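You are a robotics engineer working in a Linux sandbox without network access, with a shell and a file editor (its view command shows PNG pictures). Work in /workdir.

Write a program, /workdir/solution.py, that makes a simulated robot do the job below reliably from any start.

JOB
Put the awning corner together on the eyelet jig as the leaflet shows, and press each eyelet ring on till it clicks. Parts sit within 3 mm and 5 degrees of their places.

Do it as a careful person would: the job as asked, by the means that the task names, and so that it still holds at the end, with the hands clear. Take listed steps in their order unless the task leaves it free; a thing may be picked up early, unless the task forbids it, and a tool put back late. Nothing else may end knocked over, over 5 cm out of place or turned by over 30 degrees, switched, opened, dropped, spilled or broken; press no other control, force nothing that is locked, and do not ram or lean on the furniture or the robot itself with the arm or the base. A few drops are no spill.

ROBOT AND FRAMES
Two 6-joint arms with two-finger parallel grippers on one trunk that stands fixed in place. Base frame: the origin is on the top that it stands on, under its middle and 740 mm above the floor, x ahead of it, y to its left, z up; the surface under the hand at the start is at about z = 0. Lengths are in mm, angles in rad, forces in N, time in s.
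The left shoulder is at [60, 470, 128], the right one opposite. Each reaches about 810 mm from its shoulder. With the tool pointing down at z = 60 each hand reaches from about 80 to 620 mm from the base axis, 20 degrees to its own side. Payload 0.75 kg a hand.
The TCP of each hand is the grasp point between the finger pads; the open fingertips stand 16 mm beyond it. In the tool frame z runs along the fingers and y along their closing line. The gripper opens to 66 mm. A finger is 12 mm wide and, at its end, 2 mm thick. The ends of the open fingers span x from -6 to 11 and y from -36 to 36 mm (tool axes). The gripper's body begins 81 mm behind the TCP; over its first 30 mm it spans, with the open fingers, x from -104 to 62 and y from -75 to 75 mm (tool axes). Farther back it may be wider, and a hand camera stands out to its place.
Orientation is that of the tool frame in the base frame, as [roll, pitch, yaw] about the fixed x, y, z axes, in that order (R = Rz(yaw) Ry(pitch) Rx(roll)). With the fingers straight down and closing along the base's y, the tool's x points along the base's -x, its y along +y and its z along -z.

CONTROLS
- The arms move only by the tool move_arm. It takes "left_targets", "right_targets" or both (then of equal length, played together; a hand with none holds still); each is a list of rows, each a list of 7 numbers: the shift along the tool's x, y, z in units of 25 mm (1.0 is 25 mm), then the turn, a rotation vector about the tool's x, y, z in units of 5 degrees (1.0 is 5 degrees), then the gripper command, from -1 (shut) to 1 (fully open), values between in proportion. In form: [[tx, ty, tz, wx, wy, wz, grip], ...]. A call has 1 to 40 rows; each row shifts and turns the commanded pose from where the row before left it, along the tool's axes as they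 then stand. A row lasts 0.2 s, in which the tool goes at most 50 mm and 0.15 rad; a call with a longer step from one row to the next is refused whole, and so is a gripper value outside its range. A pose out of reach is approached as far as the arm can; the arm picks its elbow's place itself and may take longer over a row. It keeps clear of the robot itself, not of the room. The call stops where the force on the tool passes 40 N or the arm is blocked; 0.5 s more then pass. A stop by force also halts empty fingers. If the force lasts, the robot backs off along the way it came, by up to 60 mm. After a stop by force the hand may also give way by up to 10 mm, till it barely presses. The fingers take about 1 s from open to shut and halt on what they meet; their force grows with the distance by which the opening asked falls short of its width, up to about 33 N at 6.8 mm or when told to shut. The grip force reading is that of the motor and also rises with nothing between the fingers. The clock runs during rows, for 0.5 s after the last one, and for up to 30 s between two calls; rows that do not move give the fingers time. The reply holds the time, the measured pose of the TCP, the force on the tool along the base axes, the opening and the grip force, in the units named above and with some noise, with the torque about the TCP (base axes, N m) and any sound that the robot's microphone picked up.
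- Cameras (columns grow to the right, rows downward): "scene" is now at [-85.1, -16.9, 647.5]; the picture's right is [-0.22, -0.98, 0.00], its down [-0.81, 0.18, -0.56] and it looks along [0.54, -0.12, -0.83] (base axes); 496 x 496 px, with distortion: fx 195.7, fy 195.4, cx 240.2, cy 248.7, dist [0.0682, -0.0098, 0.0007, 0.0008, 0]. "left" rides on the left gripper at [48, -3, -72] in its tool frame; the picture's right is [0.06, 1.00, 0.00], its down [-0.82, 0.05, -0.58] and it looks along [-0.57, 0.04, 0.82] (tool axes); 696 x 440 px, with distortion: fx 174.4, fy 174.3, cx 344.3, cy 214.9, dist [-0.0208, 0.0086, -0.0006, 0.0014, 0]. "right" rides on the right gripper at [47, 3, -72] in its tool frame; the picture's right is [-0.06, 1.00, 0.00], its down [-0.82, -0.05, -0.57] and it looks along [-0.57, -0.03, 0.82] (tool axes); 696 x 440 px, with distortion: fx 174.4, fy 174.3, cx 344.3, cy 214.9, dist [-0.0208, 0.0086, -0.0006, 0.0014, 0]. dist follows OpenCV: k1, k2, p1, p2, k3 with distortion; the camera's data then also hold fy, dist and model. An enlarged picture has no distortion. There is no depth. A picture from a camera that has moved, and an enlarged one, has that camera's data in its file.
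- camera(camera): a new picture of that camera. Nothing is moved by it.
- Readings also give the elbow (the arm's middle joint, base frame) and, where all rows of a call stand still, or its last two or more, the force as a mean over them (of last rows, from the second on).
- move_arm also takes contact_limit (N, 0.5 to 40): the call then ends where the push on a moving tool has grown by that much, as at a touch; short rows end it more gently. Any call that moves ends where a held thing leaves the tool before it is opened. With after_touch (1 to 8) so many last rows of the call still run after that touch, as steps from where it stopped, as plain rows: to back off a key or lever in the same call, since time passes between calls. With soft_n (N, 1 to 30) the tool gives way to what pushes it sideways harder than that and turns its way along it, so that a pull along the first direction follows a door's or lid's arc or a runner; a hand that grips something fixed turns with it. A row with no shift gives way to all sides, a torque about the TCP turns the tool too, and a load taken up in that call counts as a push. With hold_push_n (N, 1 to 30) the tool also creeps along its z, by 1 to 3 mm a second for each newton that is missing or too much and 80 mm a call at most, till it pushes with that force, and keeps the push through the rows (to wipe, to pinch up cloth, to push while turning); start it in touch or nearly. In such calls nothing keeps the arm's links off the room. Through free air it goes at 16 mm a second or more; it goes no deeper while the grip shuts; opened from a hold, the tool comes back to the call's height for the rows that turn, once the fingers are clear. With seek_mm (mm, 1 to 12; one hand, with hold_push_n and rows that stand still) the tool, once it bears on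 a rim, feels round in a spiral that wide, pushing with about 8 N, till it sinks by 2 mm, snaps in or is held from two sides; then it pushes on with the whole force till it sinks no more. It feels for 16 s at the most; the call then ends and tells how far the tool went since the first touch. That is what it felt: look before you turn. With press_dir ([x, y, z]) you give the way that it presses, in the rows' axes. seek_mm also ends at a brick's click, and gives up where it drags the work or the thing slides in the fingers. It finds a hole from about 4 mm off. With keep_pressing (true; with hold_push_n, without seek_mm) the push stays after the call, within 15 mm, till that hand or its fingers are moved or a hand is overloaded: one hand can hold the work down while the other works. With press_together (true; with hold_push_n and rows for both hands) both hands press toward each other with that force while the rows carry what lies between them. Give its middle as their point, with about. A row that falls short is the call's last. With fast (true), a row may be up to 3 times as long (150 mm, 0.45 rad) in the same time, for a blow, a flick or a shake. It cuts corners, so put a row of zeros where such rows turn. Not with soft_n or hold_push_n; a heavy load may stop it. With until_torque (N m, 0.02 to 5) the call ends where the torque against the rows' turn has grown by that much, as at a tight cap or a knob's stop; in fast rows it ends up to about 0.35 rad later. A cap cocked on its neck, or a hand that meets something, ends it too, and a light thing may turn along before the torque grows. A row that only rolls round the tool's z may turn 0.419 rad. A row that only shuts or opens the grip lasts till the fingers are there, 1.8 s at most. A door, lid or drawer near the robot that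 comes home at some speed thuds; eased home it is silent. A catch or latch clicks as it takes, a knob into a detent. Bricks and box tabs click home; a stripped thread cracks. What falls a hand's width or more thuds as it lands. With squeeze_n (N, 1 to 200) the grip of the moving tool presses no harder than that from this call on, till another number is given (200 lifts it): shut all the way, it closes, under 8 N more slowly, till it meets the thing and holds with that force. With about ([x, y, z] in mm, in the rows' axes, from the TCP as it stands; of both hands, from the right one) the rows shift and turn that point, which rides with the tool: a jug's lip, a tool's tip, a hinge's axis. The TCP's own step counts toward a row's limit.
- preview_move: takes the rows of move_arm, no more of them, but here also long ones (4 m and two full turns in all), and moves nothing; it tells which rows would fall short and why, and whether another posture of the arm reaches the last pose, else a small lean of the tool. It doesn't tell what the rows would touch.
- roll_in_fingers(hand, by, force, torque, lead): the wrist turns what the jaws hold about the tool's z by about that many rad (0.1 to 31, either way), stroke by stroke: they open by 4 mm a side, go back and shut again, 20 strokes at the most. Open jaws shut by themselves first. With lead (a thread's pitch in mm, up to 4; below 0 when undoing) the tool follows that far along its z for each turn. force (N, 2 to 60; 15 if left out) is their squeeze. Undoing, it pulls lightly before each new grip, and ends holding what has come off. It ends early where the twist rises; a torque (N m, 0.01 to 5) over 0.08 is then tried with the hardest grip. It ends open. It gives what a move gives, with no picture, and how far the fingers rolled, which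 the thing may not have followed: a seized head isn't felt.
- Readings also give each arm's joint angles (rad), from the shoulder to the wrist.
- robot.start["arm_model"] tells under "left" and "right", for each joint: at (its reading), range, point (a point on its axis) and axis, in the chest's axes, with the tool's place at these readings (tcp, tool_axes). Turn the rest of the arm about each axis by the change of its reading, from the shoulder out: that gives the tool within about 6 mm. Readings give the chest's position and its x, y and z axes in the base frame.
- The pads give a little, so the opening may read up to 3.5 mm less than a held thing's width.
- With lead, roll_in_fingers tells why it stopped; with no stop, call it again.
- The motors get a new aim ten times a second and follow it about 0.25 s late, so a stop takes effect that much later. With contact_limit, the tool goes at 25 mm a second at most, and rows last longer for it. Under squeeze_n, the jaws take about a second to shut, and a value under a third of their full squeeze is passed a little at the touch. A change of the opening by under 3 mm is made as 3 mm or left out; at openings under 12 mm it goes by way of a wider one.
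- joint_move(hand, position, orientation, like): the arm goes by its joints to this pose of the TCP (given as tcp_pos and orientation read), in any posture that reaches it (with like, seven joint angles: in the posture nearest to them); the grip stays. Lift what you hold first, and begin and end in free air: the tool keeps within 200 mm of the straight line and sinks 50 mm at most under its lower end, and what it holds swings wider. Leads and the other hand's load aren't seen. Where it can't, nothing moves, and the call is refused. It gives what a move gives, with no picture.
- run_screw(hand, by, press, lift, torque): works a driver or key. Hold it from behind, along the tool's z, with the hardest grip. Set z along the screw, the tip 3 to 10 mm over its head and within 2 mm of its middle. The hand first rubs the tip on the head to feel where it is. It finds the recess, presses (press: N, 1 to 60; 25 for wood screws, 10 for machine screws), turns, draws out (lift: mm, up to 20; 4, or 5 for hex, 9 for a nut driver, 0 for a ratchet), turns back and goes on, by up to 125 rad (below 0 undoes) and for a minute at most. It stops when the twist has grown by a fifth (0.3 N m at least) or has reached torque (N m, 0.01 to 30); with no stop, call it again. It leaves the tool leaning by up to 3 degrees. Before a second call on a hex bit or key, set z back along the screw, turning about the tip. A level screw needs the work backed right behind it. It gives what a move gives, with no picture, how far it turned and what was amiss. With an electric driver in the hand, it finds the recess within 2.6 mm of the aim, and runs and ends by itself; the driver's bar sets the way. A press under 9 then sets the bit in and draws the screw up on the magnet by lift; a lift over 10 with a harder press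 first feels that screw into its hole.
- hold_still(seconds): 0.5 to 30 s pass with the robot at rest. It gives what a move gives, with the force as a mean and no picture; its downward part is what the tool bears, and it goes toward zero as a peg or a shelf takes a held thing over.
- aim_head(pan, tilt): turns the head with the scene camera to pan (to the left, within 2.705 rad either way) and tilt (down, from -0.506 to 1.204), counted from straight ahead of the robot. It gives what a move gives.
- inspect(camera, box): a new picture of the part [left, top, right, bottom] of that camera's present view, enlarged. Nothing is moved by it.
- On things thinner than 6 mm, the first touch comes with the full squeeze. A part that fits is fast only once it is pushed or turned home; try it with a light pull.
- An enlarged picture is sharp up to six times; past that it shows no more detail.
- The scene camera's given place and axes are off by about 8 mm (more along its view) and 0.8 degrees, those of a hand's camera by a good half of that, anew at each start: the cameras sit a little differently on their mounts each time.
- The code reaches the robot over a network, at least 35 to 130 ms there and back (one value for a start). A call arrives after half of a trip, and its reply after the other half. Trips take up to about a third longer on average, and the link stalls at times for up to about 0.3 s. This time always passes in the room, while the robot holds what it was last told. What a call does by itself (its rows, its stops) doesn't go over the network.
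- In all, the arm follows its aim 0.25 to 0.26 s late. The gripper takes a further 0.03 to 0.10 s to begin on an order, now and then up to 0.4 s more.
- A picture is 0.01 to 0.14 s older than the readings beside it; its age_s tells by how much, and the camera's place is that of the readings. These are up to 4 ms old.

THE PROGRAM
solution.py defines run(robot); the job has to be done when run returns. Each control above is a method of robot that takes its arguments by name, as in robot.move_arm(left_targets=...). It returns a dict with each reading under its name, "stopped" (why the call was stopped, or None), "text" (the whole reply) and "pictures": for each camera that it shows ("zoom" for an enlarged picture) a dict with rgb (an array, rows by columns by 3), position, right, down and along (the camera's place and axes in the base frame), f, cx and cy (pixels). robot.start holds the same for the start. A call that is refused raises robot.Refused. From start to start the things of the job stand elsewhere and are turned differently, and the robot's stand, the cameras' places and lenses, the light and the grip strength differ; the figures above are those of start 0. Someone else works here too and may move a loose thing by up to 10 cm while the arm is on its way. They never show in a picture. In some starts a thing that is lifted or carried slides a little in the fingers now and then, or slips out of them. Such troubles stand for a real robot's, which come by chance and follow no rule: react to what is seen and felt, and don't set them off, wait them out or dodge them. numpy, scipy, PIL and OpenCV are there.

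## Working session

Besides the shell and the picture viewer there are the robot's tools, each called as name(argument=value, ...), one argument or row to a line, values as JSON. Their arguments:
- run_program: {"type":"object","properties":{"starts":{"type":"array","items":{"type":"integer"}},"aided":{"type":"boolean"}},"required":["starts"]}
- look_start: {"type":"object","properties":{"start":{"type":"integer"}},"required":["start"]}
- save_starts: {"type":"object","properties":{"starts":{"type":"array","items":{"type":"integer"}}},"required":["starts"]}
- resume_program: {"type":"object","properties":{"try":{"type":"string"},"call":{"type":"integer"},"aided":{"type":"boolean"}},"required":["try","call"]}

Start 0 reads:
time_s: 0.0
left_tcp_pos: [381.4, 282.9, 223.1]
left_orientation: [3.131, -0.019, 3.138]
left_contact_force: [0.0, -0.6, -0.3]
left_torque: [-0.01, -0.06, 0.01]
left_finger_gap: 66.0
left_gripper_force: 0.0
left_joint angles: [0.527, 0.056, 0.0, 1.518, 0.0, 1.588, 0.524]
left_elbow: [126.2, 431.9, 424.0]
right_tcp_pos: [346.6, -58.1, 221.3]
right_orientation: [-3.123, -0.012, -3.131]
right_contact_force: [-0.7, -1.1, -0.4]
right_torque: [0.01, -0.04, 0.01]
right_finger_gap: 66.0
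right_gripper_force: 0.0
right_joint angles: [0.963, 0.592, 0.0, 0.719, 0.0, 1.854, 0.953]
right_elbow: [184.1, -292.0, 344.0]
chest position: [-0.1, -0.2, 127.9]
chest axes: [[1.0, 0.0, 0.0], [0.0, 1.0, 0.0], [0.0, 0.0, 1.0]]
head pan, tilt: [-0.222, 0.979]
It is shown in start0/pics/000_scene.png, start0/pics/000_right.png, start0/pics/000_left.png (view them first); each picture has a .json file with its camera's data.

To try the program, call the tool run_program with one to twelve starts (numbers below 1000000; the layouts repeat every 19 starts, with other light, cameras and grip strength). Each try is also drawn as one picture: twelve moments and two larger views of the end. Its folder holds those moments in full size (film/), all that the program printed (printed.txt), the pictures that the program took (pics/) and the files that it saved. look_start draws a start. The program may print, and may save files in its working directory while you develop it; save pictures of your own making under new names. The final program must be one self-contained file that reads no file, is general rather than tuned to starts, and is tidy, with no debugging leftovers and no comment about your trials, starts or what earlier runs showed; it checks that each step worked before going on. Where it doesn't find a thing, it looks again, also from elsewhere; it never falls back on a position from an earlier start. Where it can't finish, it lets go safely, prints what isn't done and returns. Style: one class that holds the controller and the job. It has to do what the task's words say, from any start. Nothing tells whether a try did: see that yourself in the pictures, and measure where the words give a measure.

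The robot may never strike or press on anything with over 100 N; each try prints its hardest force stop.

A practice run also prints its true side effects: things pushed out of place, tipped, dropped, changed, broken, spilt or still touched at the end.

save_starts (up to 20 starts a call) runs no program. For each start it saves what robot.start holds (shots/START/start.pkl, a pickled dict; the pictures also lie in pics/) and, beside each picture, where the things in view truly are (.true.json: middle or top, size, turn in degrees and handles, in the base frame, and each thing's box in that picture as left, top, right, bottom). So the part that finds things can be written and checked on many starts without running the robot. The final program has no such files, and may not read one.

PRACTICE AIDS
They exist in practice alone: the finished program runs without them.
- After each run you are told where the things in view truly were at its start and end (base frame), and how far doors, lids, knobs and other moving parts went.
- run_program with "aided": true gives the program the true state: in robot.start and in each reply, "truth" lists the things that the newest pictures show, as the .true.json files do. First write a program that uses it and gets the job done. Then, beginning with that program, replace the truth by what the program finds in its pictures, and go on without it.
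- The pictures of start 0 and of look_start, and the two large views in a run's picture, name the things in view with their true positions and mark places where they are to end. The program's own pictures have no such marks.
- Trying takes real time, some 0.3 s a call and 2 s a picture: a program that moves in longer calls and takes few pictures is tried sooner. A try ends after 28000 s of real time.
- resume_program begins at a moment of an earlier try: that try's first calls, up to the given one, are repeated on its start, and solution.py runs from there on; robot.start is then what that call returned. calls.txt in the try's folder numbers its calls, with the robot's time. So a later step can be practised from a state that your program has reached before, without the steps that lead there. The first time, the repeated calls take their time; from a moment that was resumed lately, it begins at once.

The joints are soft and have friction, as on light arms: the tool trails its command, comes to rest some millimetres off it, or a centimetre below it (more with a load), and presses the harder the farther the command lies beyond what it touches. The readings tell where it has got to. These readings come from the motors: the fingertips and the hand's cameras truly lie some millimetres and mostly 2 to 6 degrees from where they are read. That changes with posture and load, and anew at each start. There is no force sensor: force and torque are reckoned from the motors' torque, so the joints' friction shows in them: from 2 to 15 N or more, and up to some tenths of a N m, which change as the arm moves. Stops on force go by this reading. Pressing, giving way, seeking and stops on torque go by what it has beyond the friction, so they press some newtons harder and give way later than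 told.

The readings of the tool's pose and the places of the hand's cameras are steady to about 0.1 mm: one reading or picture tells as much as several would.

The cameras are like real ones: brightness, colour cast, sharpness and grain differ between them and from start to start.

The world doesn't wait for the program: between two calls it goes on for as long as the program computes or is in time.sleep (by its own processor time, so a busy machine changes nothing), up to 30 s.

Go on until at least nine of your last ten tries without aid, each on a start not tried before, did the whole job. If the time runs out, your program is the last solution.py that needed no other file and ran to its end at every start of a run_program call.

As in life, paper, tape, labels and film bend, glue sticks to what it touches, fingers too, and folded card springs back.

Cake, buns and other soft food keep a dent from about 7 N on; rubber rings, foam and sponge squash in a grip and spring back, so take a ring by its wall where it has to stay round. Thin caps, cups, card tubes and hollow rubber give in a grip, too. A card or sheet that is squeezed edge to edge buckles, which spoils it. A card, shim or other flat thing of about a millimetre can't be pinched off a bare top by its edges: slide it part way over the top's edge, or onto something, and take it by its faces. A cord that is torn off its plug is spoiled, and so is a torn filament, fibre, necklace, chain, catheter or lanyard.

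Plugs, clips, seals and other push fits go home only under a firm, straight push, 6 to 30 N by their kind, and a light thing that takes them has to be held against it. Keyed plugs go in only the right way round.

```bash
cd /workdir; ls -laR . | head -50; cat start0/pics/*.json
```

```text
.:
total 16
drwxr-xr-x  4 agent agent 4096 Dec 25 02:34 .
drwxr-xr-x 22 root  root  4096 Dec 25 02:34 ..
drwxr-xr-x  2 agent agent 4096 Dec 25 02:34 pics
drwxr-xr-x  3 agent agent 4096 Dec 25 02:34 start0

./pics:
total 8
drwxr-xr-x 2 agent agent 4096 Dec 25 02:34 .
drwxr-xr-x 4 agent agent 4096 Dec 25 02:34 ..

./start0:
total 12
drwxr-xr-x 3 agent agent 4096 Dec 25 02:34 .
drwxr-xr-x 4 agent agent 4096 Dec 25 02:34 ..
drwxr-xr-x 2 agent agent 4096 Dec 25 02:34 pics

./start0/pics:
total 1068
drwxr-xr-x 2 agent agent   4096 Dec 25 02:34 .
drwxr-xr-x 3 agent agent   4096 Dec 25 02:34 ..
-rw-r--r-- 1 agent agent    273 Jan  1  1970 000_left.json
-rw-r--r-- 1 agent agent 333185 Jan  1  1970 000_left.png
-rw-r--r-- 1 agent agent    275 Jan  1  1970 000_right.json
-rw-r--r-- 1 agent agent 354186 Jan  1  1970 000_right.png
-rw-r--r-- 1 agent agent    273 Jan  1  1970 000_scene.json
-rw-r--r-- 1 agent agent 376941 Jan  1  1970 000_scene.png
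{"position": [334.7, 279.4, 296.2], "right": [-0.0568, 0.9983, 0.0129], "down": [0.8278, 0.0399, 0.5594], "along": [0.558, 0.0425, -0.8287], "f": 174.4, "cx": 344.3, "cy": 214.9, "fy": 174.3, "dist": [-0.0208, 0.0086, -0.0006, 0.0014, 0], "model": "radial", "age_s": 0.022}{"position": [299.2, -53.8, 294.9], "right": [0.0495, 0.9986, -0.0188], "down": [0.825, -0.0303, 0.5642], "along": [0.5629, -0.0435, -0.8254], "f": 174.4, "cx": 344.3, "cy": 214.9, "fy": 174.3, "dist": [-0.0208, 0.0086, -0.0006, 0.0014, 0], "model": "radial", "age_s": 0.024}{"position": [-85.1, -16.9, 647.5], "right": [-0.2202, -0.9755, 0.0], "down": [-0.8098, 0.1828, -0.5575], "along": [0.5438, -0.1227, -0.8302], "f": 195.7, "cx": 240.2, "cy": 248.7, "fy": 195.4, "dist": [0.0682, -0.0098, 0.0007, 0.0008, 0], "model": "radial", "age_s": 0.05}
```

View /workdir/start0/pics/000_scene.png

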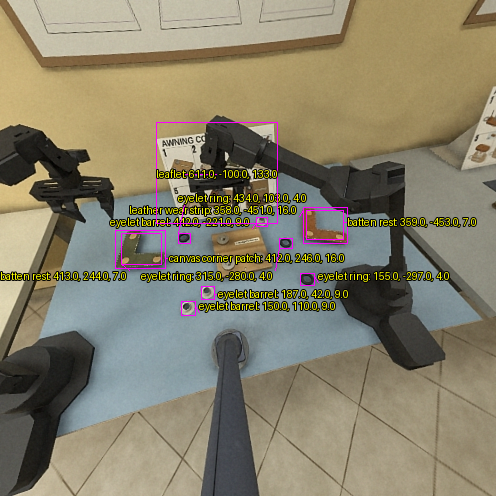

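View /workdir/start0/pics/000_right.png

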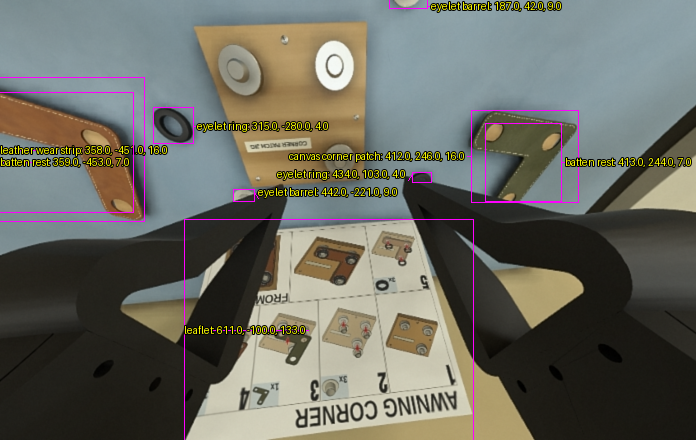

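View /workdir/start0/pics/000_left.png

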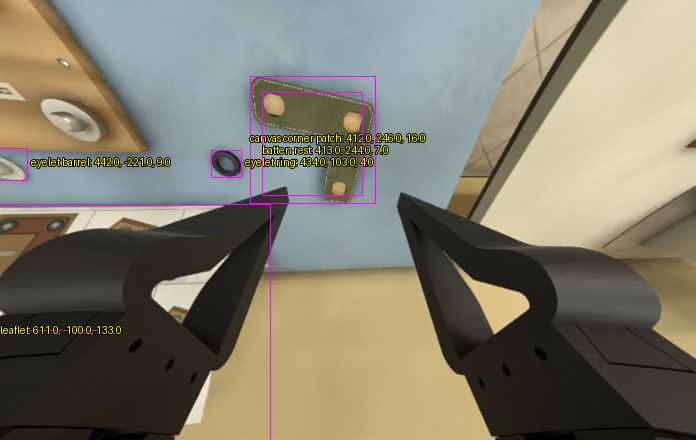

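save_starts(
  starts=[0,1,2,3,4,5,6,7,8,9,10,11,12,13,14,15,16,17,18],
)

```text
shots/0: start.pkl, pics/000_scene.true.json, pics/000_right.true.json, pics/000_left.true.json
shots/1: start.pkl, pics/000_scene.true.json, pics/000_right.true.json, pics/000_left.true.json
shots/2: start.pkl, pics/000_scene.true.json, pics/000_right.true.json, pics/000_left.true.json
shots/3: start.pkl, pics/000_scene.true.json, pics/000_right.true.json, pics/000_left.true.json
shots/4: start.pkl, pics/000_scene.true.json, pics/000_right.true.json, pics/000_left.true.json
shots/5: start.pkl, pics/000_scene.true.json, pics/000_right.true.json, pics/000_left.true.json
shots/6: start.pkl, pics/000_scene.true.json, pics/000_right.true.json, pics/000_left.true.json
shots/7: start.pkl, pics/000_scene.true.json, pics/000_right.true.json, pics/000_left.true.json
shots/8: start.pkl, pics/000_scene.true.json, pics/000_right.true.json, pics/000_left.true.json
shots/9: start.pkl, pics/000_scene.true.json, pics/000_right.true.json, pics/000_left.true.json
shots/10: start.pkl, pics/000_scene.true.json, pics/000_right.true.json, pics/000_left.true.json
shots/11: start.pkl, pics/000_scene.true.json, pics/000_right.true.json, pics/000_left.true.json
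shots/12: start.pkl, pics/000_scene.true.json, pics/000_right.true.json, pics/000_left.true.json
shots/13: start.pkl, pics/000_scene.true.json, pics/000_right.true.json, pics/000_left.true.json
shots/14: start.pkl, pics/000_scene.true.json, pics/000_right.true.json, pics/000_left.true.json
shots/15: start.pkl, pics/000_scene.true.json, pics/000_right.true.json, pics/000_left.true.json
shots/16: start.pkl, pics/000_scene.true.json, pics/000_right.true.json, pics/000_left.true.json
shots/17: start.pkl, pics/000_scene.true.json, pics/000_right.true.json, pics/000_left.true.json
shots/18: start.pkl, pics/000_scene.true.json, pics/000_right.true.json, pics/000_left.true.json
```

look_start(
  start=1,
)

```text
time_s: 0.0
left_tcp_pos: [340.0, 91.3, 221.9]
left_orientation: [3.124, -0.012, 3.137]
left_contact_force: [-0.2, -0.2, 0.6]
left_torque: [0.02, 0.02, 0.0]
left_finger_gap: 66.0
left_gripper_force: 0.0
left_joint angles: [0.934, 0.428, 0.0, 0.991, 0.0, 1.745, 0.929]
left_elbow: [165.9, 325.9, 376.0]
right_tcp_pos: [294.5, -196.2, 294.2]
right_orientation: [-3.126, -0.014, -3.136]
right_contact_force: [0.1, 0.3, 0.7]
right_torque: [-0.01, 0.02, -0.01]
right_finger_gap: 66.0
right_gripper_force: 0.0
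right_joint angles: [0.862, 0.044, 0.0, 1.297, 0.0, 1.822, 0.857]
right_elbow: [107.1, -415.3, 425.0]
chest position: [0.1, 0.1, 127.8]
chest axes: [[1.0, 0.0, 0.0], [0.0, 1.0, 0.0], [0.0, 0.0, 1.0]]
head pan, tilt: [0.042, 1.176]
pictures: runs/002_start1/pics/000_scene.png, runs/002_start1/pics/000_right.png, runs/002_start1/pics/000_left.png
```

```bash
cd /workdir; cat shots/0/pics/000_scene.true.json; echo; python3 -c "
import pickle
d=pickle.load(open('shots/0/start.pkl','rb'))
for k,v in d.items():
    if k=='pictures':
        for c,p in v.items(): print(c,{a:(b if a!='rgb' else b.shape) for a,b in p.items()})
    else: print(k,repr(v))
"; nproc; free -g; python3 -c "import cv2,scipy,numpy;print(cv2.__version__,scipy.__version__,numpy.__version__)"; pip list 2>/dev/null
```

```text
{"time_s": 0.0, "things": [{"name": "canvas corner patch", "centre": [412.0, 246.0, 16.0], "size": [166.0, 166.0, 3.0], "yaw": -100.0, "tilt": 0, "foot_top_z": [14.0, 17.0], "box": [115, 230, 165, 268]}, {"name": "leather wear strip", "centre": [358.0, -451.0, 16.0], "size": [162.0, 162.0, 3.0], "yaw": -113.0, "tilt": 0, "foot_top_z": [14.0, 17.0], "box": [303, 207, 347, 243]}, {"name": "eyelet barrel", "centre": [187.0, 42.0, 9.0], "size": [44.0, 44.0, 17.0], "yaw": -84.0, "tilt": 0, "foot_top_z": [0.0, 17.0], "box": [201, 286, 214, 299]}, {"name": "eyelet barrel", "centre": [442.0, -221.0, 9.0], "size": [44.0, 44.0, 17.0], "yaw": -40.0, "tilt": 0, "foot_top_z": [0.0, 17.0], "box": [256, 217, 267, 226]}, {"name": "eyelet barrel", "centre": [150.0, 110.0, 9.0], "size": [44.0, 44.0, 17.0], "yaw": 86.0, "tilt": 0, "foot_top_z": [0.0, 17.0], "box": [181, 301, 195, 315]}, {"name": "eyelet ring", "centre": [315.0, -280.0, 4.0], "size": [44.0, 44.0, 8.0], "yaw": 66.0, "tilt": 0, "foot_top_z":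 [0.0, 9.0], "box": [279, 238, 292, 248]}, {"name": "eyelet ring", "centre": [434.0, 103.0, 4.0], "size": [44.0, 44.0, 8.0], "yaw": -65.0, "tilt": 0, "foot_top_z": [0.0, 9.0], "box": [178, 233, 190, 243]}, {"name": "eyelet ring", "centre": [155.0, -297.0, 4.0], "size": [44.0, 44.0, 8.0], "yaw": 30.0, "tilt": 0, "foot_top_z": [0.0, 9.0], "box": [300, 273, 314, 285]}, {"name": "batten rest", "centre": [413.0, 244.0, 7.0], "size": [137.0, 137.0, 14.0], "yaw": -100.0, "tilt": 0, "foot_top_z": [0.0, 14.0], "box": [121, 233, 161, 264]}, {"name": "leaflet", "centre": [611.0, -100.0, 133.0], "size": [420.0, 193.0, 265.0], "yaw": -90.0, "tilt": 0, "foot_top_z": [0.0, 265.0], "box": [156, 122, 277, 223]}, {"name": "batten rest", "centre": [359.0, -453.0, 7.0], "size": [137.0, 137.0, 14.0], "yaw": -113.0, "tilt": 0, "foot_top_z": [0.0, 14.0], "box": [306, 210, 343, 239]}]}
stopped None
text 'time_s: 0.0\nleft_tcp_pos: [381.4, 282.9, 223.1]\nleft_orientation: [3.131, -0.019, 3.138]\nleft_contact_force: [0.0, -0.6, -0.3]\nleft_torque: [-0.01, -0.06, 0.01]\nleft_finger_gap: 66.0\nleft_gripper_force: 0.0\nleft_joint angles: [0.527, 0.056, 0.0, 1.518, 0.0, 1.588, 0.524]\nleft_elbow: [126.2, 431.9, 424.0]\nright_tcp_pos: [346.6, -58.1, 221.3]\nright_orientation: [-3.123, -0.012, -3.131]\nright_contact_force: [-0.7, -1.1, -0.4]\nright_torque: [0.01, -0.04, 0.01]\nright_finger_gap: 66.0\nright_gripper_force: 0.0\nright_joint angles: [0.963, 0.592, 0.0, 0.719, 0.0, 1.854, 0.953]\nright_elbow: [184.1, -292.0, 344.0]\nchest position: [-0.1, -0.2, 127.9]\nchest axes: [[1.0, 0.0, 0.0], [0.0, 1.0, 0.0], [0.0, 0.0, 1.0]]\nhead pan, tilt: [-0.222, 0.979]'
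time_s 0.0
left_tcp_pos [381.4, 282.9, 223.1]
left_orientation [3.131, -0.019, 3.138]
left_contact_force [0.0, -0.6, -0.3]
left_torque [-0.01, -0.06, 0.01]
left_finger_gap 66.0
left_gripper_force 0.0
left_joint angles [0.527, 0.056, 0.0, 1.518, 0.0, 1.588, 0.524]
left_elbow [126.2, 431.9, 424.0]
right_tcp_pos [346.6, -58.1, 221.3]
right_orientation [-3.123, -0.012, -3.131]
right_contact_force [-0.7, -1.1, -0.4]
right_torque [0.01, -0.04, 0.01]
right_finger_gap 66.0
right_gripper_force 0.0
right_joint angles [0.963, 0.592, 0.0, 0.719, 0.0, 1.854, 0.953]
right_elbow [184.1, -292.0, 344.0]
chest position [-0.1, -0.2, 127.9]
chest axes [[1.0, 0.0, 0.0], [0.0, 1.0, 0.0], [0.0, 0.0, 1.0]]
head pan, tilt [-0.222, 0.979]
scene {'position': array([-85.1, -16.9, 647.5]), 'right': array([-0.2202, -0.9755,  0.    ]), 'down': array([-0.8098,  0.1828, -0.5575]), 'along': array([ 0.5438, -0.1227, -0.8302]), 'f': 195.7, 'cx': 240.2, 'cy': 248.7, 'fy': 195.4, 'dist': array([ 0.0682, -0.0098,  0.0007,  0.0008,  0.    ]), 'model': 'radial', 'age_s': 0.05, 'rgb': (496, 496, 3)}
right {'position': array([299.2, -53.8, 294.9]), 'right': array([ 0.0495,  0.9986, -0.0188]), 'down': array([ 0.825 , -0.0303,  0.5642]), 'along': array([ 0.5629, -0.0435, -0.8254]), 'f': 174.4, 'cx': 344.3, 'cy': 214.9, 'fy': 174.3, 'dist': array([-0.0208,  0.0086, -0.0006,  0.0014,  0.    ]), 'model': 'radial', 'age_s': 0.024, 'rgb': (440, 696, 3)}
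left {'position': array([334.7, 279.4, 296.2]), 'right': array([-0.0568,  0.9983,  0.0129]), 'down': array([0.8278, 0.0399, 0.5594]), 'along': array([ 0.558 ,  0.0425, -0.8287]), 'f': 174.4, 'cx': 344.3, 'cy': 214.9, 'fy': 174.3, 'dist': array([-0.0208,  0.0086, -0.0006,  0.0014,  0.    ]), 'model': 'radial', 'age_s': 0.022, 'rgb': (440, 696, 3)}
arm_model {'left': {'at': [0.52744, 0.05603, 0.0, 1.51913, 0.0, 1.58895, 0.52342], 'range': [[-3.05433, 3.05433], [-1.81514, 1.22173], [0.0, 0.0], [0.03491, 3.10669], [-3.05433, 3.05433], [-1.8326, 2.19911], [-3.05433, 3.05433]], 'point': [[60.0, 470.0, -48.0], [60.0, 470.0, 0.0], [60.0, 470.0, 0.0], [125.9, 431.6, 296.2], [298.7, 330.9, 295.3], [385.1, 280.6, 294.9], [383.1, 281.8, 190.2]], 'axis': [[0.0, 0.0, -1.0], [0.5034, 0.8641, 0.0], [0.0, 0.0, 0.0], [0.5034, 0.8641, 0.0], [-0.8641, 0.5034, 0.0044], [0.5034, 0.8641, 0.0], [0.0195, -0.0114, 0.9997]], 'slides': [False, False, False, False, False, False, False], 'tcp': [381.3, 282.9, 95.2], 'tool_axes': [[-0.9998, 0.0031, 0.0187], [0.0034, 0.9999, 0.0113], [-0.0187, 0.0114, -0.9998]]}, 'right': {'at': [0.96272, 0.59097, 0.0, 0.71977, 0.00052, 1.85389, 0.95208], 'range': [[-3.05433, 3.05433], [-1.81514, 1.22173], [0.0, 0.0], [0.03491, 3.10669], [-3.05433, 3.05433], [-1.8326, 2.19911], [-3.05433, 3.05433]], 'point': [[60.0, -470.0, -48.0], [60.0, -470.0, 0.0], [60.0, -470.0, 0.0], [183.7, -292.2, 216.0], [294.1, -133.6, 267.4], [349.3, -54.3, 293.1], [347.9, -56.2, 188.4]], 'axis': [[0.0, 0.0, 1.0], [-0.8208, 0.5713, 0.0], [0.0, 0.0, 0.0], [-0.8208, 0.5713, 0.0], [0.5521, 0.7932, 0.2571], [-0.8209, 0.5711, 0.0006], [-0.0136, -0.0185, -0.9997]], 'slides': [False, False, False, False, False, False, False], 'tcp': [346.7, -58.0, 93.4], 'tool_axes': [[-0.9999, -0.0099, 0.013], [-0.0101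, 0.9998, -0.0184], [-0.0128, -0.0185, -0.9997]]}}
2
               total        used        free      shared  buff/cache   available
Mem:               3           0           3           0           0           3
Swap:              0           0           0
4.12.0 1.16.1 2.3.5
```

View /workdir/runs/002_start1/pics/000_scene.png

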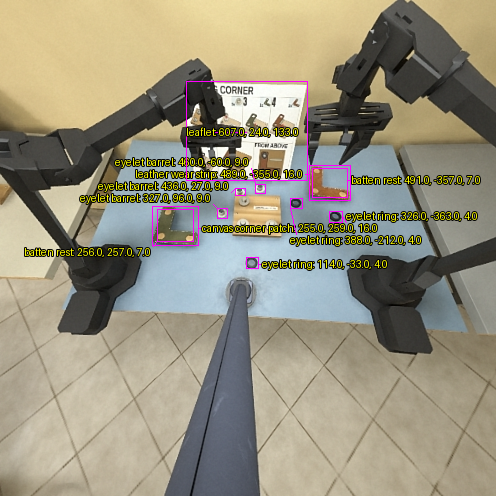

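```bash
cd /workdir; mkdir -p dev; cat > dev/mont.py <<'E'
import pickle,json,numpy as np,cv2
ims=[]
for s in range(19):
    d=pickle.load(open(f'shots/{s}/start.pkl','rb'))
    im=d['pictures']['scene']['rgb'][60:360,60:440].copy()
    cv2.putText(im,str(s),(5,20),0,0.7,(255,0,0),2)
    ims.append(im)
    print(s,d['left_tcp_pos'],d['right_tcp_pos'],d['head pan, tilt'],d['pictures']['scene']['position'],d['pictures']['scene']['f'],d['pictures']['left']['f'],d['pictures']['left']['rgb'].shape)
    seen={}
    for c in('scene','left','right'):
        for t in json.load(open(f'shots/{s}/pics/000_{c}.true.json'))['things']:
            seen[(t['name'],tuple(t['centre']))]=t
    for k in sorted(seen): 
        t=seen[k]; print('    ',t['name'],t['centre'],t['size'],t['yaw'])
ims.append(ims[0]*0)
M=np.vstack([np.hstack(ims[i*4:i*4+4]) for i in range(5)])
cv2.imwrite('dev/m.png',M[...,::-1])
E
python3 dev/mont.py
```

```text
0 [381.4, 282.9, 223.1] [346.6, -58.1, 221.3] [-0.222, 0.979] [-85.1 -16.9 647.5] 195.7 174.4 (440, 696, 3)
     batten rest [359.0, -453.0, 7.0] [137.0, 137.0, 14.0] -113.0
     batten rest [413.0, 244.0, 7.0] [137.0, 137.0, 14.0] -100.0
     canvas corner patch [412.0, 246.0, 16.0] [166.0, 166.0, 3.0] -100.0
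     eyelet barrel [150.0, 110.0, 9.0] [44.0, 44.0, 17.0] 86.0
     eyelet barrel [187.0, 42.0, 9.0] [44.0, 44.0, 17.0] -84.0
     eyelet barrel [442.0, -221.0, 9.0] [44.0, 44.0, 17.0] -40.0
     eyelet ring [155.0, -297.0, 4.0] [44.0, 44.0, 8.0] 30.0
     eyelet ring [315.0, -280.0, 4.0] [44.0, 44.0, 8.0] 66.0
     eyelet ring [434.0, 103.0, 4.0] [44.0, 44.0, 8.0] -65.0
     leaflet [611.0, -100.0, 133.0] [420.0, 193.0, 265.0] -90.0
     leather wear strip [358.0, -451.0, 16.0] [162.0, 162.0, 3.0] -113.0
1 [340.0, 91.3, 221.9] [294.5, -196.2, 294.2] [0.042, 1.176] [-98.4   2.5 633.9] 176.4 174.4 (440, 696, 3)
     batten rest [256.0, 257.0, 7.0] [137.0, 137.0, 14.0] -92.0
     batten rest [491.0, -357.0, 7.0] [137.0, 137.0, 14.0] -99.0
     canvas corner patch [255.0, 259.0, 16.0] [166.0, 166.0, 3.0] -92.0
     eyelet barrel [327.0, 96.0, 9.0] [44.0, 44.0, 17.0] -59.0
     eyelet barrel [436.0, 27.0, 9.0] [44.0, 44.0, 17.0] -164.0
     eyelet barrel [460.0, -60.0, 9.0] [44.0, 44.0, 17.0] 17.0
     eyelet ring [114.0, -33.0, 4.0] [44.0, 44.0, 8.0] 27.0
     eyelet ring [326.0, -363.0, 4.0] [44.0, 44.0, 8.0] -45.0
     eyelet ring [388.0, -212.0, 4.0] [44.0, 44.0, 8.0] -173.0
     leaflet [607.0, 24.0, 133.0] [420.0, 193.0, 265.0] -91.0
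     leather wear strip [489.0, -355.0, 16.0] [162.0, 162.0, 3.0] -99.0
2 [404.3, 382.2, 223.9] [348.6, -40.7, 221.1] [0.052, 1.164] [-97.3   3.2 634.6] 250.0 174.4 (440, 696, 3)
     batten rest [285.0, 358.0, 7.0] [137.0, 137.0, 14.0] -60.0
     batten rest [309.0, -358.0, 7.0] [137.0, 137.0, 14.0] -109.0
     canvas corner patch [283.0, 358.0, 16.0] [166.0, 166.0, 3.0] -60.0
     eyelet barrel [177.0, 143.0, 9.0] [44.0, 44.0, 17.0] -128.0
     eyelet barrel [342.0, 148.0, 9.0] [44.0, 44.0, 17.0] 34.0
     eyelet barrel [356.0, 56.0, 9.0] [44.0, 44.0, 17.0] -44.0
     eyelet ring [8.0, -112.0, 4.0] [44.0, 44.0, 8.0] -72.0
     eyelet ring [230.0, -198.0, 4.0] [44.0, 44.0, 8.0] -114.0
     eyelet ring [340.0, -168.0, 4.0] [44.0, 44.0, 8.0] -42.0
     leaflet [511.0, 0.0, 133.0] [420.0, 193.0, 265.0] -90.0
     leather wear strip [308.0, -357.0, 16.0] [162.0, 162.0, 3.0] -109.0
3 [372.6, 315.6, 253.7] [287.0, -26.4, 262.1] [-0.005, 1.028] [-8.670e+01 -4.000e-01  6.439e+02] 189.1 174.4 (440, 696, 3)
     batten rest [373.0, 263.0, 7.0] [137.0, 137.0, 14.0] -90.0
     batten rest [413.0, -351.0, 7.0] [137.0, 137.0, 14.0] -82.0
     canvas corner patch [372.0, 265.0, 16.0] [166.0, 166.0, 3.0] -90.0
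     eyelet barrel [177.0, 2.0, 9.0] [44.0, 44.0, 17.0] -39.0
     eyelet barrel [207.0, 223.0, 9.0] [44.0, 44.0, 17.0] 93.0
     eyelet barrel [222.0, 95.0, 9.0] [44.0, 44.0, 17.0] 86.0
     eyelet ring [150.0, -258.0, 4.0] [44.0, 44.0, 8.0] 118.0
     eyelet ring [160.0, -165.0, 4.0] [44.0, 44.0, 8.0] -50.0
     eyelet ring [273.0, -239.0, 4.0] [44.0, 44.0, 8.0] -57.0
     leaflet [577.0, -22.0, 133.0] [420.0, 193.0, 265.0] -92.0
     leather wear strip [412.0, -350.0, 16.0] [162.0, 162.0, 3.0] -82.0
4 [249.7, 336.3, 344.7] [394.5, -470.6, 202.1] [0.016, 1.012] [-85.6   1.2 645. ] 209.2 174.4 (440, 696, 3)
     batten rest [270.0, -300.0, 7.0] [137.0, 137.0, 14.0] -120.0
     batten rest [432.0, 385.0, 7.0] [137.0, 137.0, 14.0] -83.0
     canvas corner patch [430.0, 387.0, 16.0] [166.0, 166.0, 3.0] -83.0
     eyelet barrel [170.0, 168.0, 9.0] [44.0, 44.0, 17.0] 23.0
     eyelet barrel [273.0, 407.0, 9.0] [44.0, 44.0, 17.0] -19.0
     eyelet barrel [304.0, 210.0, 9.0] [44.0, 44.0, 17.0] -61.0
     eyelet ring [148.0, -7.0, 4.0] [44.0, 44.0, 8.0] -173.0
     eyelet ring [179.0, -125.0, 4.0] [44.0, 44.0, 8.0] 57.0
     eyelet ring [432.0, -106.0, 4.0] [44.0, 44.0, 8.0] -132.0
     leather wear strip [270.0, -298.0, 16.0] [162.0, 162.0, 3.0] -120.0
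5 [329.7, 125.0, 222.3] [263.9, -113.9, 222.9] [-0.241, 1.159] [-98.8 -15.  635. ] 231.0 174.4 (440, 696, 3)
     batten rest [314.0, 207.0, 7.0] [137.0, 137.0, 14.0] -78.0
     batten rest [336.0, -447.0, 7.0] [137.0, 137.0, 14.0] -79.0
     canvas corner patch [312.0, 208.0, 16.0] [166.0, 166.0, 3.0] -78.0
     eyelet barrel [133.0, -83.0, 9.0] [44.0, 44.0, 17.0] -105.0
     eyelet barrel [154.0, 56.0, 9.0] [44.0, 44.0, 17.0] 40.0
     eyelet barrel [406.0, -14.0, 9.0] [44.0, 44.0, 17.0] -104.0
     eyelet ring [103.0, -266.0, 4.0] [44.0, 44.0, 8.0] -156.0
     eyelet ring [266.0, -269.0, 4.0] [44.0, 44.0, 8.0] -170.0
     eyelet ring [353.0, -264.0, 4.0] [44.0, 44.0, 8.0] 140.0
     leaflet [568.0, -120.0, 133.0] [420.0, 193.0, 265.0] -89.0
     leather wear strip [334.0, -445.0, 16.0] [162.0, 162.0, 3.0] -79.0
6 [299.0, 189.9, 266.2] [282.1, -55.6, 253.4] [-0.131, 1.07] [-90.4  -9.3 640.8] 194.3 174.4 (440, 696, 3)
     batten rest [366.0, 256.0, 7.0] [137.0, 137.0, 14.0] -75.0
     batten rest [422.0, -436.0, 7.0] [137.0, 137.0, 14.0] -107.0
     canvas corner patch [364.0, 257.0, 16.0] [166.0, 166.0, 3.0] -75.0
     eyelet barrel [80.0, 188.0, 9.0] [44.0, 44.0, 17.0] 3.0
     eyelet barrel [314.0, 46.0, 9.0] [44.0, 44.0, 17.0] 85.0
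     eyelet barrel [404.0, 12.0, 9.0] [44.0, 44.0, 17.0] -20.0
     eyelet ring [201.0, -386.0, 4.0] [44.0, 44.0, 8.0] 21.0
     eyelet ring [303.0, -264.0, 4.0] [44.0, 44.0, 8.0] 151.0
     eyelet ring [415.0, -169.0, 4.0] [44.0, 44.0, 8.0] 162.0
     leaflet [561.0, -100.0, 133.0] [420.0, 193.0, 265.0] -90.0
     leather wear strip [421.0, -434.0, 16.0] [162.0, 162.0, 3.0] -107.0
7 [335.3, 111.8, 266.8] [326.8, -129.6, 222.9] [-0.002, 1.18] [-9.870e+01 -1.000e-01  6.336e+02] 228.1 174.4 (440, 696, 3)
     batten rest [315.0, 300.0, 7.0] [137.0, 137.0, 14.0] -69.0
     batten rest [386.0, -347.0, 7.0] [137.0, 137.0, 14.0] -89.0
     canvas corner patch [313.0, 301.0, 16.0] [166.0, 166.0, 3.0] -69.0
     eyelet barrel [89.0, -24.0, 9.0] [44.0, 44.0, 17.0] -84.0
     eyelet barrel [358.0, 107.0, 9.0] [44.0, 44.0, 17.0] -82.0
     eyelet barrel [445.0, -96.0, 9.0] [44.0, 44.0, 17.0] 149.0
     eyelet ring [169.0, -295.0, 4.0] [44.0, 44.0, 8.0] 170.0
     eyelet ring [335.0, -202.0, 4.0] [44.0, 44.0, 8.0] -99.0
     eyelet ring [455.0, -172.0, 4.0] [44.0, 44.0, 8.0] 170.0
     leaflet [609.0, -116.0, 133.0] [420.0, 193.0, 265.0] -92.0
     leather wear strip [384.0, -345.0, 16.0] [162.0, 162.0, 3.0] -89.0
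8 [375.0, 244.0, 223.8] [341.1, -85.5, 242.9] [-0.187, 1.089] [-92.5 -12.8 639.5] 207.9 174.4 (440, 696, 3)
     batten rest [234.0, 236.0, 7.0] [137.0, 137.0, 14.0] -108.0
     batten rest [366.0, -444.0, 7.0] [137.0, 137.0, 14.0] -126.0
     canvas corner patch [233.0, 238.0, 16.0] [166.0, 166.0, 3.0] -108.0
     eyelet barrel [136.0, -24.0, 9.0] [44.0, 44.0, 17.0] 159.0
     eyelet barrel [242.0, 91.0, 9.0] [44.0, 44.0, 17.0] 8.0
     eyelet barrel [400.0, 90.0, 9.0] [44.0, 44.0, 17.0] -133.0
     eyelet ring [105.0, -287.0, 4.0] [44.0, 44.0, 8.0] 157.0
     eyelet ring [408.0, -126.0, 4.0] [44.0, 44.0, 8.0] 66.0
     eyelet ring [420.0, -24.0, 4.0] [44.0, 44.0, 8.0] 102.0
     leaflet [561.0, -100.0, 133.0] [420.0, 193.0, 265.0] -90.0
     leather wear strip [365.0, -442.0, 16.0] [162.0, 162.0, 3.0] -126.0
9 [360.0, 212.6, 222.9] [327.2, -128.8, 221.9] [-0.059, 1.121] [-93.9  -4.  637.4] 240.3 174.4 (440, 696, 3)
     batten rest [349.0, 242.0, 7.0] [137.0, 137.0, 14.0] -96.0
     batten rest [351.0, -352.0, 7.0] [137.0, 137.0, 14.0] -88.0
     canvas corner patch [348.0, 243.0, 16.0] [166.0, 166.0, 3.0] -96.0
     eyelet barrel [94.0, 38.0, 9.0] [44.0, 44.0, 17.0] -132.0
     eyelet barrel [341.0, 90.0, 9.0] [44.0, 44.0, 17.0] 165.0
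     eyelet barrel [413.0, 55.0, 9.0] [44.0, 44.0, 17.0] 115.0
     eyelet ring [284.0, -216.0, 4.0] [44.0, 44.0, 8.0] -48.0
     eyelet ring [408.0, -22.0, 4.0] [44.0, 44.0, 8.0] -90.0
     eyelet ring [412.0, -207.0, 4.0] [44.0, 44.0, 8.0] -113.0
     leaflet [561.0, -50.0, 133.0] [420.0, 193.0, 265.0] -90.0
     leather wear strip [349.0, -351.0, 16.0] [162.0, 162.0, 3.0] -88.0
10 [345.2, 70.7, 221.6] [358.6, -212.8, 223.3] [-0.098, 0.937] [-80.8  -7.9 650.9] 209.2 174.4 (440, 696, 3)
     batten rest [249.0, 263.0, 7.0] [137.0, 137.0, 14.0] -86.0
     batten rest [407.0, -400.0, 7.0] [137.0, 137.0, 14.0] -56.0
     canvas corner patch [247.0, 264.0, 16.0] [166.0, 166.0, 3.0] -86.0
     eyelet barrel [151.0, 34.0, 9.0] [44.0, 44.0, 17.0] 73.0
     eyelet barrel [237.0, -199.0, 9.0] [44.0, 44.0, 17.0] 155.0
     eyelet barrel [453.0, 75.0, 9.0] [44.0, 44.0, 17.0] -8.0
     eyelet ring [104.0, -98.0, 4.0] [44.0, 44.0, 8.0] 85.0
     eyelet ring [218.0, -323.0, 4.0] [44.0, 44.0, 8.0] -13.0
     eyelet ring [434.0, -193.0, 4.0] [44.0, 44.0, 8.0] -50.0
     leaflet [605.0, -20.0, 133.0] [420.0, 193.0, 265.0] -90.0
     leather wear strip [405.0, -399.0, 16.0] [162.0, 162.0, 3.0] -56.0
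11 [319.1, 271.1, 291.1] [343.9, -69.1, 221.2] [-0.068, 0.986] [-83.8  -5.2 647.1] 230.5 174.4 (440, 696, 3)
     batten rest [371.0, 266.0, 7.0] [137.0, 137.0, 14.0] -76.0
     batten rest [389.0, -377.0, 7.0] [137.0, 137.0, 14.0] -75.0
     canvas corner patch [370.0, 267.0, 16.0] [166.0, 166.0, 3.0] -76.0
     eyelet barrel [130.0, 41.0, 9.0] [44.0, 44.0, 17.0] -48.0
     eyelet barrel [339.0, 125.0, 9.0] [44.0, 44.0, 17.0] 6.0
     eyelet barrel [428.0, 94.0, 9.0] [44.0, 44.0, 17.0] 42.0
     eyelet ring [171.0, -65.0, 4.0] [44.0, 44.0, 8.0] -159.0
     eyelet ring [273.0, -221.0, 4.0] [44.0, 44.0, 8.0] -114.0
     eyelet ring [478.0, -214.0, 4.0] [44.0, 44.0, 8.0] -103.0
     leaflet [590.0, 75.0, 133.0] [420.0, 193.0, 265.0] -88.0
     leather wear strip [387.0, -376.0, 16.0] [162.0, 162.0, 3.0] -75.0
12 [332.2, 120.5, 268.5] [334.5, -107.3, 222.2] [-0.278, 1.162] [-99.5 -17.2 634.7] 189.4 174.4 (440, 696, 3)
     batten rest [271.0, -457.0, 7.0] [137.0, 137.0, 14.0] -87.0
     batten rest [350.0, 211.0, 7.0] [137.0, 137.0, 14.0] -92.0
     canvas corner patch [349.0, 213.0, 16.0] [166.0, 166.0, 3.0] -92.0
     eyelet barrel [204.0, 153.0, 9.0] [44.0, 44.0, 17.0] 140.0
     eyelet barrel [389.0, 58.0, 9.0] [44.0, 44.0, 17.0] -51.0
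     eyelet barrel [410.0, -26.0, 9.0] [44.0, 44.0, 17.0] -178.0
     eyelet ring [138.0, -263.0, 4.0] [44.0, 44.0, 8.0] 105.0
     eyelet ring [298.0, -268.0, 4.0] [44.0, 44.0, 8.0] 93.0
     eyelet ring [401.0, -113.0, 4.0] [44.0, 44.0, 8.0] -41.0
     leaflet [549.0, -152.0, 133.0] [420.0, 193.0, 265.0] -90.0
     leather wear strip [269.0, -456.0, 16.0] [162.0, 162.0, 3.0] -87.0
13 [270.8, 100.8, 280.4] [327.1, -129.2, 222.5] [-0.136, 1.094] [-92.3  -9.4 639.3] 223.5 174.4 (440, 696, 3)
     batten rest [293.0, -408.0, 7.0] [137.0, 137.0, 14.0] -115.0
     batten rest [385.0, 293.0, 7.0] [137.0, 137.0, 14.0] -112.0
     canvas corner patch [385.0, 295.0, 16.0] [166.0, 166.0, 3.0] -112.0
     eyelet barrel [145.0, 12.0, 9.0] [44.0, 44.0, 17.0] -9.0
     eyelet barrel [326.0, 105.0, 9.0] [44.0, 44.0, 17.0] -6.0
     eyelet barrel [471.0, 9.0, 9.0] [44.0, 44.0, 17.0] 90.0
     eyelet ring [279.0, -248.0, 4.0] [44.0, 44.0, 8.0] -85.0
     eyelet ring [448.0, 127.0, 4.0] [44.0, 44.0, 8.0] 80.0
     eyelet ring [449.0, -201.0, 4.0] [44.0, 44.0, 8.0] 122.0
     leaflet [611.0, -50.0, 133.0] [420.0, 193.0, 265.0] -90.0
     leather wear strip [292.0, -406.0, 16.0] [162.0, 162.0, 3.0] -115.0
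14 [292.5, 384.5, 261.2] [394.6, -469.2, 202.5] [-0.061, 1.171] [-98.   -3.8 634.2] 203.5 174.4 (440, 696, 3)
     batten rest [261.0, -354.0, 7.0] [137.0, 137.0, 14.0] -54.0
     batten rest [275.0, 313.0, 7.0] [137.0, 137.0, 14.0] -109.0
     canvas corner patch [274.0, 315.0, 16.0] [166.0, 166.0, 3.0] -109.0
     eyelet barrel [3.0, 152.0, 9.0] [44.0, 44.0, 17.0] 6.0
     eyelet barrel [138.0, 141.0, 9.0] [44.0, 44.0, 17.0] -175.0
     eyelet barrel [259.0, 129.0, 9.0] [44.0, 44.0, 17.0] -164.0
     eyelet ring [311.0, -187.0, 4.0] [44.0, 44.0, 8.0] 36.0
     eyelet ring [337.0, 121.0, 4.0] [44.0, 44.0, 8.0] 69.0
     eyelet ring [366.0, -46.0, 4.0] [44.0, 44.0, 8.0] -16.0
     leather wear strip [259.0, -354.0, 16.0] [162.0, 162.0, 3.0] -54.0
15 [330.4, 124.4, 222.4] [334.1, -109.2, 222.2] [-0.127, 1.037] [-87.9  -9.1 643.3] 249.9 174.4 (440, 696, 3)
     batten rest [382.0, 202.0, 7.0] [137.0, 137.0, 14.0] -78.0
     batten rest [436.0, -413.0, 7.0] [137.0, 137.0, 14.0] -93.0
     canvas corner patch [381.0, 203.0, 16.0] [166.0, 166.0, 3.0] -78.0
     eyelet barrel [155.0, -57.0, 9.0] [44.0, 44.0, 17.0] -81.0
     eyelet barrel [240.0, 123.0, 9.0] [44.0, 44.0, 17.0] 100.0
     eyelet barrel [336.0, 47.0, 9.0] [44.0, 44.0, 17.0] -101.0
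     eyelet ring [192.0, -285.0, 4.0] [44.0, 44.0, 8.0] 25.0
     eyelet ring [456.0, -277.0, 4.0] [44.0, 44.0, 8.0] 78.0
     eyelet ring [469.0, -170.0, 4.0] [44.0, 44.0, 8.0] 15.0
     leaflet [611.0, -100.0, 133.0] [420.0, 193.0, 265.0] -90.0
     leather wear strip [435.0, -411.0, 16.0] [162.0, 162.0, 3.0] -93.0
16 [330.0, 123.5, 222.2] [291.4, -201.0, 312.1] [-0.168, 1.164] [-98.2 -10.6 634.6] 249.5 174.4 (440, 696, 3)
     batten rest [237.0, 257.0, 7.0] [137.0, 137.0, 14.0] -108.0
     batten rest [314.0, -446.0, 7.0] [137.0, 137.0, 14.0] -84.0
     canvas corner patch [236.0, 259.0, 16.0] [166.0, 166.0, 3.0] -108.0
     eyelet barrel [244.0, 79.0, 9.0] [44.0, 44.0, 17.0] -34.0
     eyelet barrel [382.0, 93.0, 9.0] [44.0, 44.0, 17.0] 151.0
     eyelet barrel [413.0, -235.0, 9.0] [44.0, 44.0, 17.0] 168.0
     eyelet ring [24.0, -169.0, 4.0] [44.0, 44.0, 8.0] -71.0
     eyelet ring [340.0, -261.0, 4.0] [44.0, 44.0, 8.0] -177.0
     eyelet ring [416.0, -116.0, 4.0] [44.0, 44.0, 8.0] -40.0
     leaflet [561.0, -100.0, 133.0] [420.0, 193.0, 265.0] -90.0
     leather wear strip [312.0, -445.0, 16.0] [162.0, 162.0, 3.0] -84.0
17 [339.1, 96.0, 222.2] [302.7, -182.1, 278.1] [-0.237, 1.038] [-89.6 -17.1 643.1] 239.0 174.4 (440, 696, 3)
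     batten rest [297.0, -462.0, 7.0] [137.0, 137.0, 14.0] -77.0
     batten rest [405.0, 236.0, 7.0] [137.0, 137.0, 14.0] -88.0
     canvas corner patch [404.0, 238.0, 16.0] [166.0, 166.0, 3.0] -88.0
     eyelet barrel [82.0, -64.0, 9.0] [44.0, 44.0, 17.0] -103.0
     eyelet barrel [209.0, 122.0, 9.0] [44.0, 44.0, 17.0] -117.0
     eyelet barrel [312.0, 63.0, 9.0] [44.0, 44.0, 17.0] 70.0
     eyelet ring [148.0, -299.0, 4.0] [44.0, 44.0, 8.0] 45.0
     eyelet ring [370.0, -270.0, 4.0] [44.0, 44.0, 8.0] 114.0
     eyelet ring [404.0, -182.0, 4.0] [44.0, 44.0, 8.0] 177.0
     leaflet [566.0, -118.0, 133.0] [420.0, 193.0, 265.0] -91.0
     leather wear strip [295.0, -460.0, 16.0] [162.0, 162.0, 3.0] -77.0
18 [339.9, 94.3, 222.0] [311.5, -166.4, 267.6] [-0.152, 1.096] [-92.6 -10.2 639.1] 226.9 174.4 (440, 696, 3)
     batten rest [203.0, 215.0, 7.0] [137.0, 137.0, 14.0] -65.0
     batten rest [340.0, -459.0, 7.0] [137.0, 137.0, 14.0] -96.0
     canvas corner patch [201.0, 216.0, 16.0] [166.0, 166.0, 3.0] -65.0
     eyelet barrel [77.0, -73.0, 9.0] [44.0, 44.0, 17.0] -79.0
     eyelet barrel [382.0, 105.0, 9.0] [44.0, 44.0, 17.0] 130.0
     eyelet barrel [389.0, -80.0, 9.0] [44.0, 44.0, 17.0] -123.0
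     eyelet ring [89.0, -233.0, 4.0] [44.0, 44.0, 8.0] 17.0
     eyelet ring [257.0, -243.0, 4.0] [44.0, 44.0, 8.0] 105.0
     eyelet ring [394.0, -209.0, 4.0] [44.0, 44.0, 8.0] -122.0
     leaflet [560.0, -21.0, 133.0] [420.0, 193.0, 265.0] -88.0
     leather wear strip [339.0, -458.0, 16.0] [162.0, 162.0, 3.0] -96.0
```

View /workdir/dev/m.png

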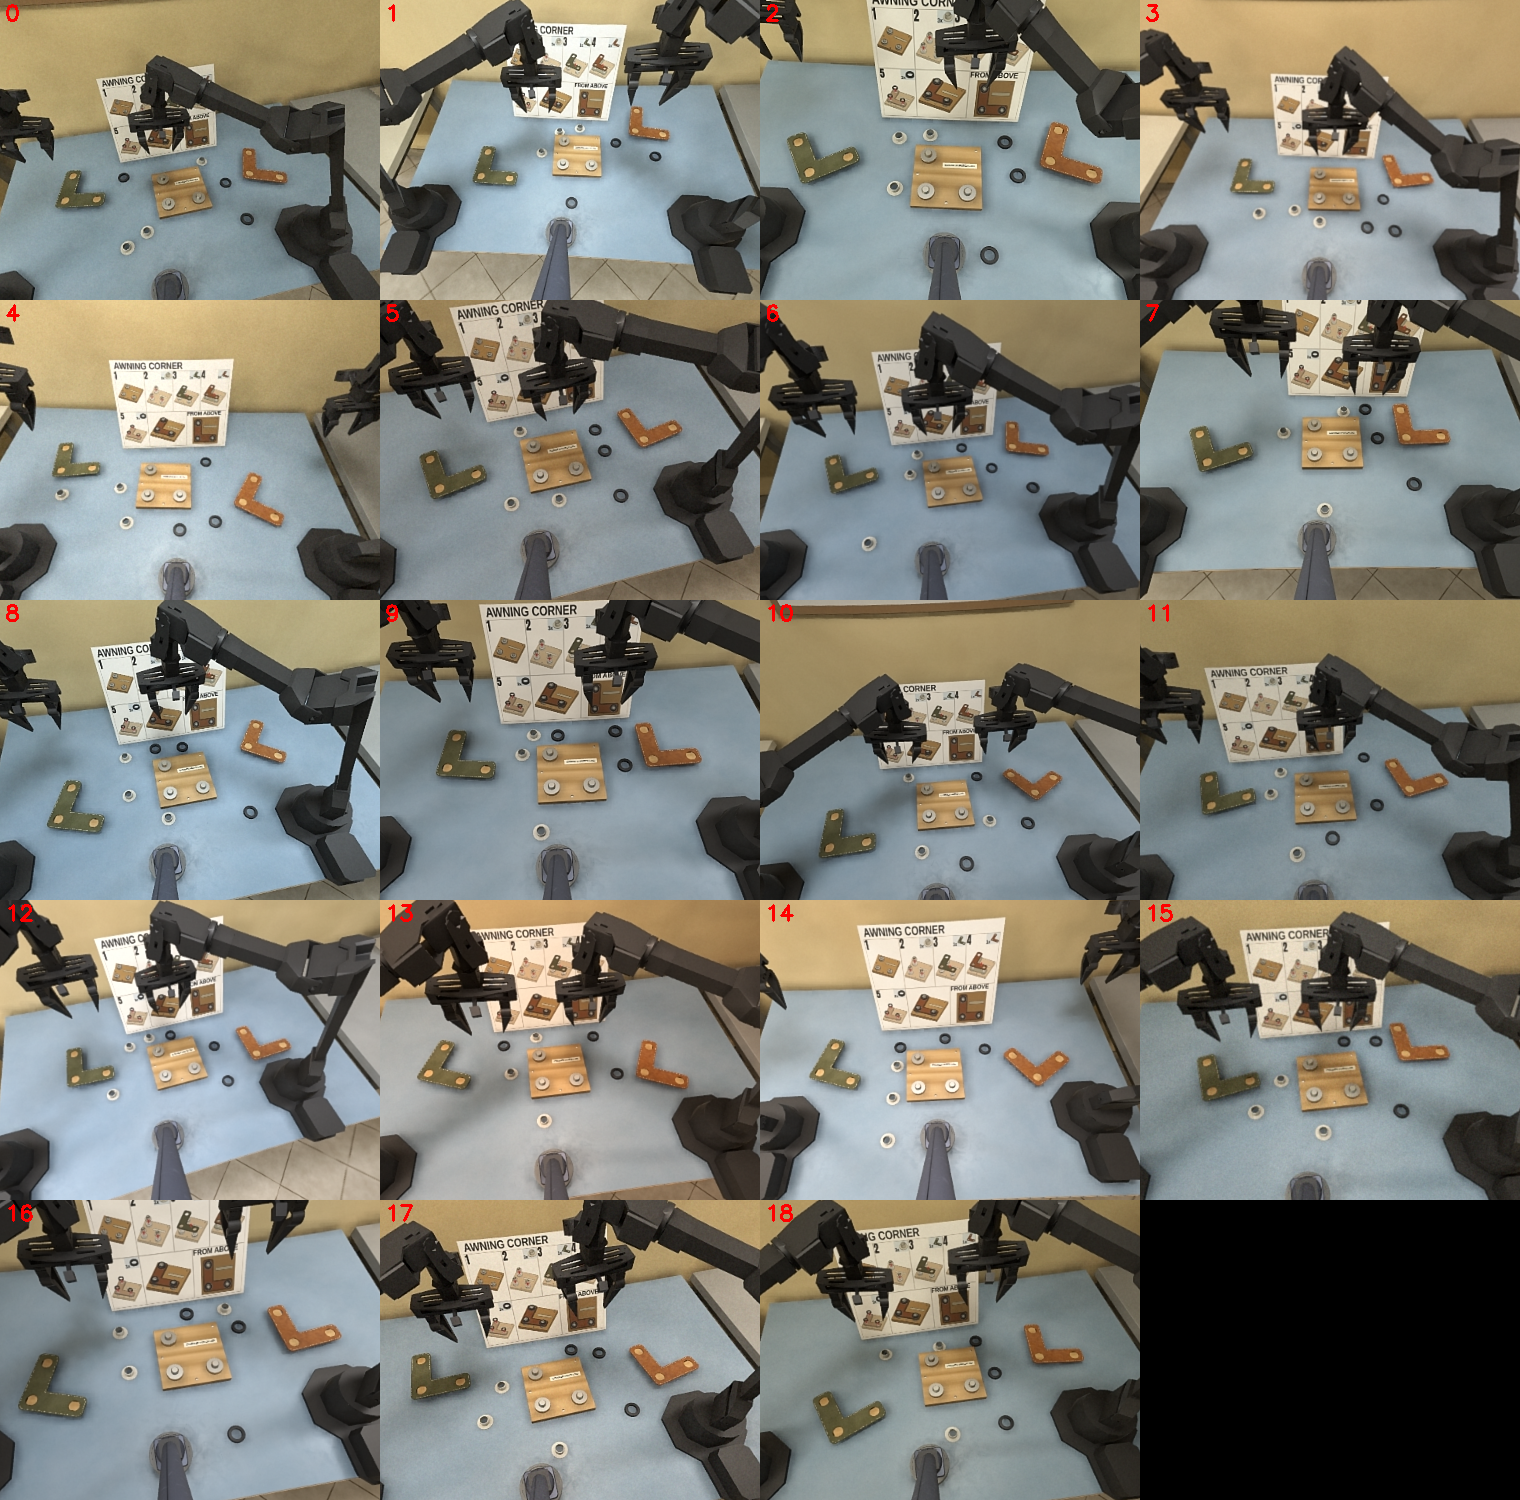

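```bash
cd /workdir; cat > solution.py <<'E'
import numpy as np
def run(robot):
    print(robot.start.get('truth'))
    for box in ([160,115,300,215],[165,135,235,180],[225,135,295,180],[165,170,235,215],[225,170,295,215],[180,205,270,280],[100,190,170,260],[290,225,360,295],[160,235,205,295],[220,265,290,300]):
        r=robot.inspect(camera='scene',box=box)
        z=r['pictures']['zoom']
        print({k:(v if k!='rgb' else v.shape) for k,v in z.items()}, r['text'])
E
```

```text
(no output)
```

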